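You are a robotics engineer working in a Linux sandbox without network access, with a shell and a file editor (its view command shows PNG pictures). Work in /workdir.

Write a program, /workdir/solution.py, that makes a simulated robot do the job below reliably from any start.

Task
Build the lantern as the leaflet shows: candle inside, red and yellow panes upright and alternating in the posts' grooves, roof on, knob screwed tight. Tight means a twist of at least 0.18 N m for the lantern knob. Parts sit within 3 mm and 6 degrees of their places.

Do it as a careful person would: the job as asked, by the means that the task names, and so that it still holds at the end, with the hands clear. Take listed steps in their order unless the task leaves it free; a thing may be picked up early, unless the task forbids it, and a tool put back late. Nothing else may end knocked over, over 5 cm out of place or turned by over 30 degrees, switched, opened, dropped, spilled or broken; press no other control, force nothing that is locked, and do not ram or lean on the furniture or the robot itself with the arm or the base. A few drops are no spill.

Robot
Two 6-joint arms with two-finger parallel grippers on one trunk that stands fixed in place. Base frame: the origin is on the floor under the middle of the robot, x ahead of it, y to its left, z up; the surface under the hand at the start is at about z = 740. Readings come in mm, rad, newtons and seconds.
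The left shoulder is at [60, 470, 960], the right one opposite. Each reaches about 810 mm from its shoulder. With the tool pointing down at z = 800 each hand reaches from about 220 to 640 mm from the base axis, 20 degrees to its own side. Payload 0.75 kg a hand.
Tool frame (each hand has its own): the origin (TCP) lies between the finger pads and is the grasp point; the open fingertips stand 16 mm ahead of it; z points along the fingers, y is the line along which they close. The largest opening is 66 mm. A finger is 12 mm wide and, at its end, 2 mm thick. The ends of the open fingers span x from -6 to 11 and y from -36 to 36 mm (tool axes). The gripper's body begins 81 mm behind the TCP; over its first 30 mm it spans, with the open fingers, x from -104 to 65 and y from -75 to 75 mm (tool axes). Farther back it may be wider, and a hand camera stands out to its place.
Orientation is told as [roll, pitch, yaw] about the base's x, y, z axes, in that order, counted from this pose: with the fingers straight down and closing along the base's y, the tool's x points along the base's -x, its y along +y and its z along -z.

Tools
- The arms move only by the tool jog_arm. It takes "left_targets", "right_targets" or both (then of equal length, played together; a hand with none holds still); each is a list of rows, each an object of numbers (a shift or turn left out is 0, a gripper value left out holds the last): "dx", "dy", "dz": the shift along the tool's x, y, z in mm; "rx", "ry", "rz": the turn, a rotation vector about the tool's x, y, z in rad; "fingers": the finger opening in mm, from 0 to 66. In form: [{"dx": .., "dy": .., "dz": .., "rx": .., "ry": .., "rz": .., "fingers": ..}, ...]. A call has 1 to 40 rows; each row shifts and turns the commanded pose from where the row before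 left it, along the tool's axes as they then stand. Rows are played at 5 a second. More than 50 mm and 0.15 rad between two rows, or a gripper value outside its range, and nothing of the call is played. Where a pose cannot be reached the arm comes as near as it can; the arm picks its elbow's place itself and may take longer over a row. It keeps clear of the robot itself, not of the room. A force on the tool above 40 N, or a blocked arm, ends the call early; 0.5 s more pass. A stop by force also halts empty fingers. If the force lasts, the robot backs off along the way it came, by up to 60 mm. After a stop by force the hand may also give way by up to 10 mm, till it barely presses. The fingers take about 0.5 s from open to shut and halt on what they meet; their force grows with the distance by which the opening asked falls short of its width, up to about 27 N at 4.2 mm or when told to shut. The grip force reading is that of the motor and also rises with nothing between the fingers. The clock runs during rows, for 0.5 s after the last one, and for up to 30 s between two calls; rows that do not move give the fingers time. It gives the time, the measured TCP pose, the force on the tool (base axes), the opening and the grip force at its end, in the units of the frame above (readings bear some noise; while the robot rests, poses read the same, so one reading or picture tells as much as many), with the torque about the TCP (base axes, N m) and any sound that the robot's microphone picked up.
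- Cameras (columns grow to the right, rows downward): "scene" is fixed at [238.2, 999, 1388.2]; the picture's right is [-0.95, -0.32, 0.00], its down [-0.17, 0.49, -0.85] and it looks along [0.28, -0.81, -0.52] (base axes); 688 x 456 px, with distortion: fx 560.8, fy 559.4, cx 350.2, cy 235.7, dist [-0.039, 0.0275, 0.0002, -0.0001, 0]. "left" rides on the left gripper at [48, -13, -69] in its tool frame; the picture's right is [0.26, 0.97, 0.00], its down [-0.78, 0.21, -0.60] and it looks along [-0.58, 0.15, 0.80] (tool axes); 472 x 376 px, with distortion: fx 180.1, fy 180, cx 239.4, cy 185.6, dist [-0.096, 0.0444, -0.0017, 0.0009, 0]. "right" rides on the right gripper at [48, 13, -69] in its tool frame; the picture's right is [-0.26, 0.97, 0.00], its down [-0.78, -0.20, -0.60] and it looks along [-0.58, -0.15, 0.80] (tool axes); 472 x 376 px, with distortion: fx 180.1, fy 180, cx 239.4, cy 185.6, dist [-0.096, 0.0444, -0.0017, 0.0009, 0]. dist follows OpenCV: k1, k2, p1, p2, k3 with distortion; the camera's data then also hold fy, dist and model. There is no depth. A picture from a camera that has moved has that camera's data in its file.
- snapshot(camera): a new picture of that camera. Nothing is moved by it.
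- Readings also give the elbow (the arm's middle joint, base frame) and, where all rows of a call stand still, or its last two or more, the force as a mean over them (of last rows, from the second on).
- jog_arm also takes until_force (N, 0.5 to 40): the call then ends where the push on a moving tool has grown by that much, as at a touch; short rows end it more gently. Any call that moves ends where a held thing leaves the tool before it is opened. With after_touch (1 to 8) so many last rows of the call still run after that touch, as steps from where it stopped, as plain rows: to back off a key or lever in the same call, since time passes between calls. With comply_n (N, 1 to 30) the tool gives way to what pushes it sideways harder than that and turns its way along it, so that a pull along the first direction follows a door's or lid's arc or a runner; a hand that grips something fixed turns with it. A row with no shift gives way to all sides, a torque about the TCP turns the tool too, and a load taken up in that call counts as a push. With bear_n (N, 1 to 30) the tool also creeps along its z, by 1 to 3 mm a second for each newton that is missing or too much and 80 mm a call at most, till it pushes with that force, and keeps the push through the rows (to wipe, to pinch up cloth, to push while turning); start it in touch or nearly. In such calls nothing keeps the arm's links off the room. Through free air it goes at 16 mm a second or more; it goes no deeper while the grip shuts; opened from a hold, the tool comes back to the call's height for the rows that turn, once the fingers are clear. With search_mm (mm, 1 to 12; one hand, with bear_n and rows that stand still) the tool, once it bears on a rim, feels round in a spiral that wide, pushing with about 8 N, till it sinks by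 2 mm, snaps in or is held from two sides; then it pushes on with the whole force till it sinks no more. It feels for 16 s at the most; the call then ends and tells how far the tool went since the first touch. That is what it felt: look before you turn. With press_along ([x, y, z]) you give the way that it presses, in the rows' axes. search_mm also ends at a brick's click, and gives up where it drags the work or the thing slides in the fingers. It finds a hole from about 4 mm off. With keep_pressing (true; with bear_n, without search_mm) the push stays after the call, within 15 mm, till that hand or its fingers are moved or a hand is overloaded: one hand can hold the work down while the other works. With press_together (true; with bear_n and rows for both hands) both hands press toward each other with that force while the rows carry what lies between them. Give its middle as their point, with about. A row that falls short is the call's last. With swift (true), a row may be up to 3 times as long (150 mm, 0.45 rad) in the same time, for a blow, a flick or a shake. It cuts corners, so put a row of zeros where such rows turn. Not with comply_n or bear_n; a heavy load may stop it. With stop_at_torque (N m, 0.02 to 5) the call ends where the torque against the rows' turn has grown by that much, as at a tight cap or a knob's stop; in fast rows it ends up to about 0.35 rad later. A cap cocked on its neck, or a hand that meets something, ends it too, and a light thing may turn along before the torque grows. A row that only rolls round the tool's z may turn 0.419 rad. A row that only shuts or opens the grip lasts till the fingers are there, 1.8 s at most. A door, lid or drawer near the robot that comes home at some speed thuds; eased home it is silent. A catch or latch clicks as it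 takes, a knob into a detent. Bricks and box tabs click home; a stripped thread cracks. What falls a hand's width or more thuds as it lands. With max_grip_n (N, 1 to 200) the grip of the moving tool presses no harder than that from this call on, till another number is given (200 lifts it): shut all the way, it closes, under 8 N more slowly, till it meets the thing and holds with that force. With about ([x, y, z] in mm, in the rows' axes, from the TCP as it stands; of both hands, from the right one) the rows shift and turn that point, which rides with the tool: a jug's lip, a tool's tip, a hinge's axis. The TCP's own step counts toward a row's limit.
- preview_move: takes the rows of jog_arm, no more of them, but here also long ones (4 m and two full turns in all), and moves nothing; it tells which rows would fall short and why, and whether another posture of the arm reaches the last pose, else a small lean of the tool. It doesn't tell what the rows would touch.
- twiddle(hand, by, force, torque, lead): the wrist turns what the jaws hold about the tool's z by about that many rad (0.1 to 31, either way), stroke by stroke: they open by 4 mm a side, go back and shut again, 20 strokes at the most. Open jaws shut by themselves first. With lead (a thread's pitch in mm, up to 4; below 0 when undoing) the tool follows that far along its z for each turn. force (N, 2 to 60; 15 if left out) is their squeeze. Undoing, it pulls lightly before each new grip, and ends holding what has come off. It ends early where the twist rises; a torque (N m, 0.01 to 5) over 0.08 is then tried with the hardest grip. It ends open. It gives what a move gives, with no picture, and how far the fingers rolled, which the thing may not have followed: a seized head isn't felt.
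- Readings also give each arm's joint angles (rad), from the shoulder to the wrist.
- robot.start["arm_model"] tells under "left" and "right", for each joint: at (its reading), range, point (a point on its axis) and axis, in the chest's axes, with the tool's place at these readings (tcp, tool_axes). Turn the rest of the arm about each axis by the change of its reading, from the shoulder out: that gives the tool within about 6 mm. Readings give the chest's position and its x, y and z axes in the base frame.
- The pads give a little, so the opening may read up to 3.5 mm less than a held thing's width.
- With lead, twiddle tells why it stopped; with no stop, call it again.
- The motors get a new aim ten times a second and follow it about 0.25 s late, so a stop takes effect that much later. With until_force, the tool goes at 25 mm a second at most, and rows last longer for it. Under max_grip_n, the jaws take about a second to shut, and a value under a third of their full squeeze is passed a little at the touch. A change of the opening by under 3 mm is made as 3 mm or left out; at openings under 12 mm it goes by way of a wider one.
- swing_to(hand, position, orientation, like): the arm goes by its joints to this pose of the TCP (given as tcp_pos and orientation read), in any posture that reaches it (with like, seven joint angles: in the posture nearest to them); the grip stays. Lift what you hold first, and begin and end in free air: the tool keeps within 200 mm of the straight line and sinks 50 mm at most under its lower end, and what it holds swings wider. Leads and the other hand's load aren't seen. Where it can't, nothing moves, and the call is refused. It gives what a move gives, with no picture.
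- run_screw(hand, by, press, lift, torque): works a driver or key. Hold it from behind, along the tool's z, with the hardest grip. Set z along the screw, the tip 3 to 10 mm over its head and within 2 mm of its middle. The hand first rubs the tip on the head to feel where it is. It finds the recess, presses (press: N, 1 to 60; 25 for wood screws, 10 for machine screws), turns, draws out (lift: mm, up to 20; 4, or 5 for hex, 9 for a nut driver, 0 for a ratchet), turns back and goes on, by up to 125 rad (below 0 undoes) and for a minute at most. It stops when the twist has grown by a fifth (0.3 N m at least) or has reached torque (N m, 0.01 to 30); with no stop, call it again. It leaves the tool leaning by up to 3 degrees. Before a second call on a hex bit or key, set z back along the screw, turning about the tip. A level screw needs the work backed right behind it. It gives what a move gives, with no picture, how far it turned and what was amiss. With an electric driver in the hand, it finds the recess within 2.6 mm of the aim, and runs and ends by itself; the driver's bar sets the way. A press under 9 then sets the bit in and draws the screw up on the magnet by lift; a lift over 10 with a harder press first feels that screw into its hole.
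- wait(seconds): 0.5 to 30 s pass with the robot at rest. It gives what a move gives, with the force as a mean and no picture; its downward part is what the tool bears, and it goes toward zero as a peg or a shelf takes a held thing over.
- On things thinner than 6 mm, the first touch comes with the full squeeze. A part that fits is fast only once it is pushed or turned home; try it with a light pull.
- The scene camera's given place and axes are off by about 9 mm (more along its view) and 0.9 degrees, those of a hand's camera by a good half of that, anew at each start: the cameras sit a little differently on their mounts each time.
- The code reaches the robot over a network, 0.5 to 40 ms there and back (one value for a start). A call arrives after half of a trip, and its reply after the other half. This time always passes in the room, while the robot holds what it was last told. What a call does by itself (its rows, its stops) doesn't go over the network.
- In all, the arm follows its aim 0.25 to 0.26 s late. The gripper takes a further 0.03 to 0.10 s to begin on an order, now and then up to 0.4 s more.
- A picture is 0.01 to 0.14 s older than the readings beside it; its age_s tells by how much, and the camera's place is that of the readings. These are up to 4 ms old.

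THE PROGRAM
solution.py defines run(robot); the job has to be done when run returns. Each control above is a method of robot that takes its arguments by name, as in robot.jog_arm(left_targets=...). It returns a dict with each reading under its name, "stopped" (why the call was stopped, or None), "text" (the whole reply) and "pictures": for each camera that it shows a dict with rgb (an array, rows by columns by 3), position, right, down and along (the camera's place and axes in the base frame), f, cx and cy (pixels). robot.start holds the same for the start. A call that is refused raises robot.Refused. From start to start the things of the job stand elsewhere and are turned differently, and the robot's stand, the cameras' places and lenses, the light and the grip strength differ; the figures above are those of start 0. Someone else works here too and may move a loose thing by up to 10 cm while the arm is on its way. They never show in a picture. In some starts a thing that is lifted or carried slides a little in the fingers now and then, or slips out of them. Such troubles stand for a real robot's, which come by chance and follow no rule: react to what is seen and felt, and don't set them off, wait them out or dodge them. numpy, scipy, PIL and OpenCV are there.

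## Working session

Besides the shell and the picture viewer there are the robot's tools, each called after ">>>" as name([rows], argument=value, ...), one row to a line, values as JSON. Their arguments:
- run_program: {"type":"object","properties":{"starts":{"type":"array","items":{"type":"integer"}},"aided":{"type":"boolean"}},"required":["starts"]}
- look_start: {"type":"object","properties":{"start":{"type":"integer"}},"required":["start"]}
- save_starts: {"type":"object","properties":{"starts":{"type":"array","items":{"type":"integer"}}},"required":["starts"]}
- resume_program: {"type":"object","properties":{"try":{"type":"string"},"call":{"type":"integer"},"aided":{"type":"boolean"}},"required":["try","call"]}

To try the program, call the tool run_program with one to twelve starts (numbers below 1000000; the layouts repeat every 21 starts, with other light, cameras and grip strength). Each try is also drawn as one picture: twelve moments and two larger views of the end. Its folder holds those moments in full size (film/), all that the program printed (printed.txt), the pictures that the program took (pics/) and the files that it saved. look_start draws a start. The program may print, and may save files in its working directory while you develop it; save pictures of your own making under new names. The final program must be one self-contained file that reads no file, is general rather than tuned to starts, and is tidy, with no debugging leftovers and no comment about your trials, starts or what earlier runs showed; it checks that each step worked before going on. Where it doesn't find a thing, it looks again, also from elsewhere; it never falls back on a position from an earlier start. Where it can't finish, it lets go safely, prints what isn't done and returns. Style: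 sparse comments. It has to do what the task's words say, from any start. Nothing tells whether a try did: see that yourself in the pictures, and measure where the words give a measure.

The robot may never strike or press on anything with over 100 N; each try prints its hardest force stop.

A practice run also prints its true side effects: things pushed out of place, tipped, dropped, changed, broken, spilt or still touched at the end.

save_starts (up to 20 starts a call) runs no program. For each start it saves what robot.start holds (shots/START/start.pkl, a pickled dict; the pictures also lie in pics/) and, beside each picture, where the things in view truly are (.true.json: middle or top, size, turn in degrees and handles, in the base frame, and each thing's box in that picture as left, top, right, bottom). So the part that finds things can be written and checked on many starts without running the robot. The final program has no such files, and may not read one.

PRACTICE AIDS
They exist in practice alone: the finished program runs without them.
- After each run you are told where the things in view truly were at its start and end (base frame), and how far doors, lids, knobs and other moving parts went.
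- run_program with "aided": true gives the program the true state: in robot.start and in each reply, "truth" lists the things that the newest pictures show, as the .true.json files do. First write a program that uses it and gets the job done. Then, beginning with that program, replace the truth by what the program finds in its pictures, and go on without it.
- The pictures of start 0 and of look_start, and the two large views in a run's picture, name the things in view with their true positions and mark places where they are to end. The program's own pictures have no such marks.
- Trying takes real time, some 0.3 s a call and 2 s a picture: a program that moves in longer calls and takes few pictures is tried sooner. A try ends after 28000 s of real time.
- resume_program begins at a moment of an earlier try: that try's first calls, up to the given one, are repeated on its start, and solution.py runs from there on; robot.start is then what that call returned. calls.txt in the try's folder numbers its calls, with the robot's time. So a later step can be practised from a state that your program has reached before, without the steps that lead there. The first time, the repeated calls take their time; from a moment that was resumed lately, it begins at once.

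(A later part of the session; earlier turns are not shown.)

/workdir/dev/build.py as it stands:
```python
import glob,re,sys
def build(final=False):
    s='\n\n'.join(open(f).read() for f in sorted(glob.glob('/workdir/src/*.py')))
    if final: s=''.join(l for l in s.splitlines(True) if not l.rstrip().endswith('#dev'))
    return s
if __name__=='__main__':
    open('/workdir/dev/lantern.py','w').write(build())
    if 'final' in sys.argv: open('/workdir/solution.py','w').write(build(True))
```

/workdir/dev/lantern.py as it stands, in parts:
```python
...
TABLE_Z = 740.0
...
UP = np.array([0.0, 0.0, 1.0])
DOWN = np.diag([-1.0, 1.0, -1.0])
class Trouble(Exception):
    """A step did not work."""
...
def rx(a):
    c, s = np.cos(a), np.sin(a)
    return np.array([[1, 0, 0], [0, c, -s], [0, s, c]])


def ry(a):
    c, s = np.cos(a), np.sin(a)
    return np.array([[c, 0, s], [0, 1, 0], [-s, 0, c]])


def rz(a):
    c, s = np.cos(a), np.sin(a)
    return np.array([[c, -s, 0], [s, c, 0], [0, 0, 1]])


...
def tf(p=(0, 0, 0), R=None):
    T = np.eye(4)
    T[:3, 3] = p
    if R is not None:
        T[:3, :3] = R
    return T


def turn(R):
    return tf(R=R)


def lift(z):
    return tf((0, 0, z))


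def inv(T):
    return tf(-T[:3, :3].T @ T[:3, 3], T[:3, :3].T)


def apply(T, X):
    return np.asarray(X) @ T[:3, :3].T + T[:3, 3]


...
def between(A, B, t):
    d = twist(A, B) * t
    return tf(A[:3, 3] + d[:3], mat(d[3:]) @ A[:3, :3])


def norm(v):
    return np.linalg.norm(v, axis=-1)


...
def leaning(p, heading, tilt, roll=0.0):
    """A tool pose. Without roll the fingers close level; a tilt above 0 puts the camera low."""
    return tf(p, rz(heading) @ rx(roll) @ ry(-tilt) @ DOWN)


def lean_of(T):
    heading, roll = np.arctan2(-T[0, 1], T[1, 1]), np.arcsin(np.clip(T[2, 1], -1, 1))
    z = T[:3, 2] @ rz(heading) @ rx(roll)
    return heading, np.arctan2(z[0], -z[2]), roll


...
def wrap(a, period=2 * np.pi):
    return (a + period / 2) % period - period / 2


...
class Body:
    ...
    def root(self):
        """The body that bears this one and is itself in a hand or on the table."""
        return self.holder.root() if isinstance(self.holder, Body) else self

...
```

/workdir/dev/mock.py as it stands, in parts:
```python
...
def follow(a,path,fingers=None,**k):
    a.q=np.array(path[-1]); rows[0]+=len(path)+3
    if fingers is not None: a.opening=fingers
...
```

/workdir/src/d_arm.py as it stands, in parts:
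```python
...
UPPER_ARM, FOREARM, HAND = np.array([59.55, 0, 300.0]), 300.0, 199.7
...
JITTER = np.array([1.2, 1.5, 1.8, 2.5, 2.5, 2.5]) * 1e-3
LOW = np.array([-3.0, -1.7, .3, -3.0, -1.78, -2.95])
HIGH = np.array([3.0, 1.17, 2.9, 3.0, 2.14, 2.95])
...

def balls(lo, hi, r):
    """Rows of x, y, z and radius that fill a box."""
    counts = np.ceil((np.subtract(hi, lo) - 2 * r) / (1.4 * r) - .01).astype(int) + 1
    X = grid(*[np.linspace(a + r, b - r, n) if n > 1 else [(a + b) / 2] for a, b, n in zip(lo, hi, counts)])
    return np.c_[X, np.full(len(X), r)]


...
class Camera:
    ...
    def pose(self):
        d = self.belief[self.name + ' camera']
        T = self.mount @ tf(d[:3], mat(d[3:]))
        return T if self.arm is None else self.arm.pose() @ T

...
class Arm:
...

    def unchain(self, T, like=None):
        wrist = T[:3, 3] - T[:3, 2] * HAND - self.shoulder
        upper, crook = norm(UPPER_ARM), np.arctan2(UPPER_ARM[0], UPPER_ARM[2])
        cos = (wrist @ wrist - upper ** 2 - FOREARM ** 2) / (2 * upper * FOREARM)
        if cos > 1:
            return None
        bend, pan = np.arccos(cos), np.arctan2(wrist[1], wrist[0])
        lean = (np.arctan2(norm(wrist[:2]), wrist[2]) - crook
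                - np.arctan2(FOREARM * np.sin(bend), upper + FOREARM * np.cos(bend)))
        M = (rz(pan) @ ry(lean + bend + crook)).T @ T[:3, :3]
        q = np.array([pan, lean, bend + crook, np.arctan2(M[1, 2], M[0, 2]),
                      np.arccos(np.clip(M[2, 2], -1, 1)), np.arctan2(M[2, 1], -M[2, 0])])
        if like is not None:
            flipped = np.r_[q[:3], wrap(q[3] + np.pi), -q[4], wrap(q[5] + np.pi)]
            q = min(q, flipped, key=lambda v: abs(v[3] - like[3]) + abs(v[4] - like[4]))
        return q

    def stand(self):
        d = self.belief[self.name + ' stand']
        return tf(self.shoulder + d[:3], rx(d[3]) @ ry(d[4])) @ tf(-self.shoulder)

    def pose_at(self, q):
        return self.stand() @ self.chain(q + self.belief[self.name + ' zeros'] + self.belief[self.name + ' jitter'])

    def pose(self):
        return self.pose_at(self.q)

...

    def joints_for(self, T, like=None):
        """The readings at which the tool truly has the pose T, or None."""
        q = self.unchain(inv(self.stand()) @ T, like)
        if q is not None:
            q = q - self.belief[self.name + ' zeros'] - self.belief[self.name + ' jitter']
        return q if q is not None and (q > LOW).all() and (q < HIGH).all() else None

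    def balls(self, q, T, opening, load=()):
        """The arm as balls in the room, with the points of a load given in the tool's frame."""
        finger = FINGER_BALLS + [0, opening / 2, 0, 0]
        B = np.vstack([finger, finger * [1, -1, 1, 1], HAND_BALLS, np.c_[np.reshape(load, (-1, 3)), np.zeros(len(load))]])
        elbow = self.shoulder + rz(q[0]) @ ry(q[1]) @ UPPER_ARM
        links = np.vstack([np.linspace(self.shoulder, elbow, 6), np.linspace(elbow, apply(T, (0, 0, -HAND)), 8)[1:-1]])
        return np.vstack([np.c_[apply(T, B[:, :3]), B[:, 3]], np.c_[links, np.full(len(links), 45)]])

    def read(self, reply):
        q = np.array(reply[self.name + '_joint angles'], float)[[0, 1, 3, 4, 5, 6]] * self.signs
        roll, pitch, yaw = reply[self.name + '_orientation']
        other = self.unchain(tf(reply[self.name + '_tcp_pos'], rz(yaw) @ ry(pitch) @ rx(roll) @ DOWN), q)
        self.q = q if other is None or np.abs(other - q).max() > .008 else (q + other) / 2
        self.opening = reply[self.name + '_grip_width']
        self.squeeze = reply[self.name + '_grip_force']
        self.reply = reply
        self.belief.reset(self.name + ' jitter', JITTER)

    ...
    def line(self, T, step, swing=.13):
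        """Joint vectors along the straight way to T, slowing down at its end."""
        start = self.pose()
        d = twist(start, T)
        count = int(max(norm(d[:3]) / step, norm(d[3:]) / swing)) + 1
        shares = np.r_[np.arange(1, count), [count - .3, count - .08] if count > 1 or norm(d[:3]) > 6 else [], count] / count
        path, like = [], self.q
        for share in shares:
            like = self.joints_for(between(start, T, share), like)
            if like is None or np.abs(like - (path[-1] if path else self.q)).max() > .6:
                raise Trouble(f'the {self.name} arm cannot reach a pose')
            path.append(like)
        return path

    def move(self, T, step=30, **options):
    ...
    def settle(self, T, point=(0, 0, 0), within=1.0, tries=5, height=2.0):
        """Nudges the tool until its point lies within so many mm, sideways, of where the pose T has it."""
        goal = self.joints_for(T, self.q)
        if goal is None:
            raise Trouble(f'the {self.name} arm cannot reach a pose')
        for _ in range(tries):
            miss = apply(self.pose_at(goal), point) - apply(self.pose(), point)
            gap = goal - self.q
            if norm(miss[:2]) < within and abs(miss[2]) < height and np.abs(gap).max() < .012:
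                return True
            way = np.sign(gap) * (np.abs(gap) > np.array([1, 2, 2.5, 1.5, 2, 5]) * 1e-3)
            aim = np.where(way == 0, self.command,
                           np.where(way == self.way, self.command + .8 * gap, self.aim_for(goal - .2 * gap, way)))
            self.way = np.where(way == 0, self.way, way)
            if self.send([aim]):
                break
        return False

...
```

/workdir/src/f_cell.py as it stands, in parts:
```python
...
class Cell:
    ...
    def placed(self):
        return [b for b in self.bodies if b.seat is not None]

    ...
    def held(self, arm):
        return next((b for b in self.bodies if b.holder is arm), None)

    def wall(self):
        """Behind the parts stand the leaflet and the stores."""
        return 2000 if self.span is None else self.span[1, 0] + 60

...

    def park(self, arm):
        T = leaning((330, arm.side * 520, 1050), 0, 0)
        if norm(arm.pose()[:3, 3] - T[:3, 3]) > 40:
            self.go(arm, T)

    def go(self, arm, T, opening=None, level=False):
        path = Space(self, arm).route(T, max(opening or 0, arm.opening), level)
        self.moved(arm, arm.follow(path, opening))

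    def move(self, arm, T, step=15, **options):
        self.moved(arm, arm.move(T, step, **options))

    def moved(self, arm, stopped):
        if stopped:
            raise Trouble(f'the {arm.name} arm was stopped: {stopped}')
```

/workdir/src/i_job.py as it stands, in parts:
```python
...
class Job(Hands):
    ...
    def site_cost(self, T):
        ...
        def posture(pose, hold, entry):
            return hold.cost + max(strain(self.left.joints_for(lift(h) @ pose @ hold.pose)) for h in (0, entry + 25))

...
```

```bash
cd /workdir; python3 - <<'E'
import re
p='src/d_arm.py'; s=open(p).read()
a=s.index('    def unchain('); b=s.index('    def stand(')
s=s[:a]+'''    def unchain(self, T):
        """The joint angles for a tool pose, or a stack of them, with the elbow up; NaN out of reach."""
        x, y, z = (T[..., :3, 3] - T[..., :3, 2] * HAND - self.shoulder).T
        upper, crook = norm(UPPER_ARM), np.arctan2(UPPER_ARM[0], UPPER_ARM[2])
        cos = (x * x + y * y + z * z - upper ** 2 - FOREARM ** 2) / (2 * upper * FOREARM)
        bend, pan = np.arccos(np.where(cos > 1, np.nan, cos)), np.arctan2(y, x)
        slant = np.arctan2(np.hypot(x, y), z) + np.arctan2(upper * np.sin(bend), FOREARM + upper * np.cos(bend))
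        X, Y, Z = T[..., 0, :3].T, T[..., 1, :3].T, T[..., 2, :3].T
        X, Y = X * np.cos(pan) + Y * np.sin(pan), Y * np.cos(pan) - X * np.sin(pan)
        X, Z = X * np.cos(slant) - Z * np.sin(slant), Z * np.cos(slant) + X * np.sin(slant)
        return np.array([pan, slant - bend - crook, bend + crook, np.arctan2(Y[2], X[2]),
                         np.arctan2(np.hypot(X[2], Y[2]), Z[2]), np.arctan2(Z[1], -Z[0])]).T

'''+s[b:]
a=s.index('    def joints_for('); b=s.index('    def balls(self')
s=s[:a]+'''    def solve(self, T):
        """The readings at which the tool truly has the pose T."""
        return self.unchain(inv(self.stand()) @ T) - self.belief[self.name + ' zeros'] - self.belief[self.name + ' jitter']

    def joints_for(self, T):
        q = self.solve(T)
        if not within_limits(q):
            raise Trouble(f'the {self.name} arm cannot reach a pose')
        return q

'''+s[b:]
s=s.replace('''        other = self.unchain(tf(reply[self.name + '_tcp_pos'], rz(yaw) @ ry(pitch) @ rx(roll) @ DOWN), q)
        self.q = q if other is None or np.abs(other - q).max() > .008 else (q + other) / 2
''','''        other = self.unchain(tf(reply[self.name + '_tcp_pos'], rz(yaw) @ ry(pitch) @ rx(roll) @ DOWN))
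        self.q = (q + other) / 2 if np.abs(other - q).max() < .008 else q
''')
s=s.replace('''        path, like = [], self.q
        for share in shares:
            like = self.joints_for(between(start, T, share), like)
            if like is None or np.abs(like - (path[-1] if path else self.q)).max() > .6:
                raise Trouble(f'the {self.name} arm cannot reach a pose')
            path.append(like)
        return path
''','''        path = self.joints_for(np.array([between(start, T, share) for share in shares]))
        if np.abs(np.diff([self.q, *path], axis=0)).max() > .6:
            raise Trouble(f'the wrist of the {self.name} arm would flip')
        return path
''')
s=s.replace('''        goal = self.joints_for(T, self.q)
        if goal is None:
            raise Trouble(f'the {self.name} arm cannot reach a pose')
''','''        goal = self.joints_for(T)
''')
s=s.replace('''def balls(lo, hi, r):''','''def within_limits(q):
    return ((q > LOW) & (q < HIGH)).all()


def balls(lo, hi, r):''').replace("LOW = np.array([-3.0, -1.7, .3, -3.0, -1.78, -2.95])","LOW = np.array([-3.0, -1.7, .3, -3.0, .1, -2.95])")
open(p,'w').write(s)
E
cat > src/e_space.py <<'E'
# ---------------------------------------------------------------- keeping clear

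def strain(q):
    """How awkward a posture is: stretched out, or near a wrist's limit or dead point."""
    _, _, elbow, swivel, pitch, roll = q.T
    cost = ((np.maximum(.95 - elbow, 0) / .3) ** 2 + (np.maximum(.7 - pitch, 0) / .3) ** 2
            + (np.maximum(pitch - 1.65, 0) / .3) ** 2 + (swivel / 1.8) ** 2 + (roll / 4) ** 2)
    fine = (elbow > .48) & (elbow < 2.75) & (pitch > .3) & (pitch < 2) & (abs(swivel) < 2.4) & (abs(roll) < 2.82)
    return np.where(fine, cost, np.inf)


def station(T):
    """A tool pose as the wrist's place and three angles."""
    return np.r_[apply(T, (0, 0, -HAND)), lean_of(T)]


def station_pose(s):
    return leaning(s[:3], *s[3:]) @ lift(HAND)


def steps(a, b):
    return np.linspace(a, b, int(np.abs((b - a) / [.04, .04, .05, .08, .08, .12]).max()) + 2)[1:]


class Space:
    """The things round one arm, as they stand now."""

    def __init__(self, cell, arm, ignore=(), alone=False):
        self.arm = arm
        planes = [(UP[None], np.array([TABLE_Z])), (np.array([[-1, 0, 0], UP]), np.array([-cell.wall(), 1150]))]
        other = cell.other(arm)
        self.load = np.zeros((0, 3))
        for body in cell.placed():
            T = body.pose()
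            if body.root().holder is arm:
                self.load = np.vstack([self.load, apply(inv(arm.pose()) @ T, body.shape.points)])
            elif body.root() not in ignore and body not in ignore:
                for solid in body.shape.solids:
                    normals = solid.normals @ T[:3, :3].T
                    planes.append((normals, solid.offsets + normals @ T[:3, 3]))
        self.normals, self.offsets = (np.concatenate(v) for v in zip(*planes))
        self.starts = np.cumsum([0] + [len(offsets) for _, offsets in planes[:-1]])
        self.other = None if alone else other.balls(other.q, other.pose(), other.opening)

    def gaps(self, B):
        gaps = np.maximum.reduceat(self.normals @ B[:, :3].T - self.offsets[:, None], self.starts).min(0)
        if self.other is not None:
            gaps = np.minimum(gaps, (cdist(B[:, :3], self.other[:, :3]) - self.other[:, 3]).min(1))
        return gaps - B[:, 3]

    def cost(self, poses, opening):
        """How hard it is for the hand to pass through these poses in turn."""
        postures = self.arm.solve(np.array(poses))
        worst, room = strain(postures).max(), np.inf
        if worst == np.inf or np.abs(np.diff(postures, axis=0)).max() > 1.2:
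            return np.inf
        for q, T in zip(postures, poses):
            B = self.arm.balls(q, T, opening)
            gaps = self.gaps(B)
            if gaps.min() < .5:
                return np.inf
            room = min(room, gaps[B[:, 3] > 8].min())
        return worst + (max(14 - room, 0) / 9) ** 2


class Route:
    """The search for a free way between two postures. On a level way the tool keeps its tilt."""

    def __init__(self, space, start, goal, opening, level=False):
        self.space, self.arm, self.opening, self.level = space, space.arm, opening, level
        self.start, self.goal = start, goal
        self.ends = [(B, space.gaps(B).min()) for B in map(self.balls, (start, goal))]

    def balls(self, q):
        return self.arm.balls(q, self.arm.pose_at(q), self.opening, self.space.load)

    def free(self, way):
        for k in np.argsort(np.arange(1, len(way) + 1) * .618 % 1 - .5 > 0, kind='stable'):
            B = self.balls(way[k])
            due = min(14, *[room - 1.5 + .15 * norm(B[:, :3] - end[:, :3]).max() for end, room in self.ends])
            if self.space.gaps(B).min() < due:
                return False
        return True

    def ladder(self, q):
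        """Postures straight above one another, drawn inward where the arm's reach ends."""
        s, rungs = station(self.arm.pose_at(q)), [q]
        out = s[:3] - self.arm.shoulder
        for z in np.arange(out[2] + 20, 420, 20):
            reach = np.sqrt(max(585, norm(out)) ** 2 - z * z)
            s[:3] = self.arm.shoulder + np.r_[out[:2] * min(reach / norm(out[:2]), 1), z]
            exact = self.arm.solve(station_pose(s))
            q = np.clip(exact, LOW + .05, HIGH - .05)
            if not np.abs(q - rungs[-1]).max() < .5 or (self.level and norm(q - exact) > 0) or not self.free([q]):
                break
            rungs.append(q)
        return rungs, out[2] + 20 * np.arange(len(rungs))

    def bridge(self, a, b, detour):
        if not self.level:
            middle = np.clip((a + b) / 2 + detour * [.2, .2, .25, .5, .4, .3], LOW + .15, HIGH - .15)
            return np.vstack([steps(a, middle), steps(middle, b)])
        A, B = station(self.arm.pose_at(a)), station(self.arm.pose_at(b))
        B[3] = A[3] + min(wrap(B[3] - A[3]) + np.array([-2, 0, 2]) * np.pi,
                          key=lambda spin: abs(spin + (b - a) @ [-1, 0, 0, .5, 0, 1]))
        t = np.linspace(0, 1, int(norm((B - A) / [15, 15, 15, .05, .05, .05])) + 8)[1:, None]
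        S = A + t * (B - A) + np.sin(np.pi * t) * detour * [70, 70, 0, .5, 0, 0]
        way = self.arm.solve(np.array([station_pose(s) for s in S]))
        return way if within_limits(way) and np.abs(np.diff([a, *way, b], axis=0)).max() < .3 else None

    def find(self, attempts=300):
        (up, ups), (down, downs) = self.ladder(self.start), self.ladder(self.goal)
        rng, floor = np.random.default_rng(0), max(ups[0], downs[0])
        heights = [-np.inf, min(ups[0], downs[0]) + 60, *np.arange(floor, max(ups[-1], downs[-1]) + 40, 40)]
        for attempt in range(attempts):
            height = heights[attempt % len(heights)]
            i, j = min(np.searchsorted(ups, height), len(up) - 1), min(np.searchsorted(downs, height), len(down) - 1)
            bridge = self.bridge(up[i], down[j], rng.normal(0, min(attempt // len(heights) / 4, 1.3), 6))
            if bridge is not None and self.free(bridge):
                return np.array([*up[:i + 1], *bridge, *down[:j][::-1]])
        return None

    def pace(self, way):
        """Spreads a way over rows, slower near things and at its ends."""
        B = np.array([self.balls(q) for q in way])
        length = norm(np.diff(B[..., :3], axis=0)).max(1)
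        gone = np.cumsum(length) - length / 2
        room = np.array([self.space.gaps(b).min() for b in B])
        speed = np.minimum(.4 * (room[1:] + room[:-1]), 8 + .5 * np.minimum(2 * gone, length.sum() - gone))
        rows = np.maximum(length / np.clip(speed, 9, 25 if self.level else 46), norm(np.diff(way, axis=0)) / .14)
        clock = np.r_[0, np.cumsum(rows + 1e-6)]
        return np.array([np.interp(np.linspace(0, clock[-1], int(clock[-1]) + 2)[1:], clock, q) for q in way.T]).T
E
python3 - <<'E'
p='/workdir/src/f_cell.py'; s=open(p).read()
a=s.index('    def park('); b=s.index('    def move(')
s=s[:a]+'''    def park(self, arm):
        T = leaning((330, arm.side * 520, 1050), 0, 0)
        if norm(arm.pose()[:3, 3] - T[:3, 3]) > 40:
            self.go(arm, T, make_way=False)

    def go(self, arm, T, opening=None, level=False, make_way=True):
        route = Route(Space(self, arm), arm.q, arm.joints_for(T), max(opening or 0, arm.opening), level)
        way = route.find(40 if make_way else 300) if route.ends[1][1] > 0 or not make_way else None
        if way is not None:
            return self.moved(arm, arm.follow(route.pace(way), opening))
        if not make_way:
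            raise Trouble(f'the {arm.name} arm finds no free way')
        if self.held(self.other(arm)) is None:
            self.park(self.other(arm))
        self.go(arm, T, opening, level, False)

'''+s[b:]
open(p,'w').write(s)
E
sed -i 's/strain(self.left.joints_for(lift(h) @ pose @ hold.pose))/strain(self.left.solve(lift(h) @ pose @ hold.pose))/' src/i_job.py
cd dev; python3 build.py; time python3 mock.py 2>&1 | cut -c1-250
```

```text
0 FAIL place_base the left arm finds no free way @shift/set_down/go/go cpu3 move11s | site [475.67 566.45] cost 3.2 now inf l:base 0.6/-45>476,566,740
1 FAIL mount_pane the right arm cannot reach a pose @take/take/go/joints_for cpu4 move238s | site [451.36 187.36] cost 0.9 now inf l:base 0.6/-45>451,187,740 l:candle 1.3/-60>451,187,769
3 FAIL mount_candle the right arm cannot reach a pose @fit/take/take/move/move/line/joints_for cpu1 move31s | site [441.63 182.38] cost 1.1 now inf l:base 0.7/-45>442,182,740 r:candle 4.2/72>442,182,769
4 FAIL mount_candle the left arm cannot reach a pose @fit/take/take/move/move/line/joints_for cpu1 move25s | site [415.46 128.4 ] cost 1.5 now inf l:base 0.7/-45>415,128,740 l:candle 3.0/60>415,128,769
2 FAIL mount_pane no pane is within reach @ cpu5 move315s | site [349.46  77.5 ] cost 1.2 now inf l:base 0.6/-45>349,77,740 r:candle 1.8/60>349,77,769 r:pane 5.8/62 l:pane 5.8/-25
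5 FAIL mount_candle the left arm cannot reach a pose @fit/take/take/move/move/line/joints_for cpu2 move35s | site [440.03 514.67] cost 3.3 now inf l:base 0.5/-45>440,515,740 l:candle 2.1/-60>440,515,769
7 FAIL place_base a part is out of reach @shift cpu1 move0s | site [376.43 121.29] cost 3.2 now inf
6 FAIL place_base the left arm finds no free way @shift/set_down/go/go cpu2 move11s | site [475.09 612.12] cost 3.9 now inf l:base 0.6/-45>475,612,740
9 FAIL place_base the left arm finds no free way @shift/set_down/go/go cpu2 move12s | site [539.5  418.03] cost 6.2 now inf l:base 0.9/-45>540,418,740
8 FAIL mount_pane the right arm cannot reach a pose @take/take/go/joints_for cpu4 move249s | site [418.9  496.54] cost 3.8 now inf l:base 0.6/-45>419,497,740 l:candle 1.4/-60>419,497,769 r:pane 6.2/62
11 FAIL mount_candle the left arm cannot reach a pose @fit/take/take/move/move/line/joints_for cpu3 move33s | site [441.2 132.6] cost 2.4 now inf l:base 0.6/-45>441,133,740 l:candle 1.9/60>441,133,769
12 FAIL mount_candle the right arm cannot reach a pose @shift/take/take/move/move/line/joints_for cpu1 move31s | site [454.24 187.36] cost 1.6 now inf l:base 0.7/-45>454,187,740 r:candle 6.1/60>406,31,740
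10 FAIL mount_knob the left arm finds no free way @shift/set_down/go/go cpu8 move531s | site [469.19 279.66] cost 0.5 now 3.8 l:base 0.5/-45>469,280,740 r:candle 2.0/45>337,106,740 l:candle 1.3/-60>469,280,769 l:roof 0.1/0>469,280,873 l:knob 3.2/-39>
13 FAIL mount_pane the right arm cannot reach a pose @take/take/go/joints_for cpu4 move254s | site [408.27  54.36] cost 4.7 now inf l:base 0.7/-45>408,54,740 r:candle 1.9/60>408,54,769 l:post 4.1/-15
14 FAIL place_base the left arm finds no free way @shift/set_down/go/go cpu2 move11s | site [425.8  627.56] cost 2.5 now inf l:base 0.6/-45>426,628,740
15 FAIL mount_pane the right arm cannot reach a pose @take/take/go/joints_for cpu4 move258s | site [454.25 246.68] cost 0.5 now 3.5 l:base 0.5/-45>454,247,740 l:candle 4.4/45>358,121,740 l:candle 1.4/-60>454,247,769
16 ok cpu8 move547s | site [456.82 215.95] cost 1.0 now inf l:base 0.7/-45>457,216,740 l:candle 1.4/-60>457,216,769 l:roof 0.5/15>457,216,873 r:knob 7.7/49>397,24,740 l:knob 1.2/0>457,216,929
18 FAIL mount_knob the left arm finds no free way @shift/set_down/go/go cpu8 move493s | r:candle 3.2/60>411,180,769 l:roof 0.1/0>411,180,873 l:knob 2.7/110>537,433,754
19 FAIL mount_candle the right arm cannot reach a pose @fit/take/take/go/joints_for cpu0 move0s | r:candle 5.3/72>465,169,769
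17 LOOP cpu14 move442s | site [435.29 205.2 ] cost 0.6 now inf l:base 0.6/-45>435,205,740 r:candle 8.6/0>375,-329,740 r:candle 8.3/0>375,-329,740 r:candle 8.3/0>375,-329,740 r:candle 8.3/0>375,-329,740 r:candle 8.3/0>375,-329,740 r:candle 8.3/0>375,-
real	0m40.604s
user	1m17.733s
sys	0m0.324s
```

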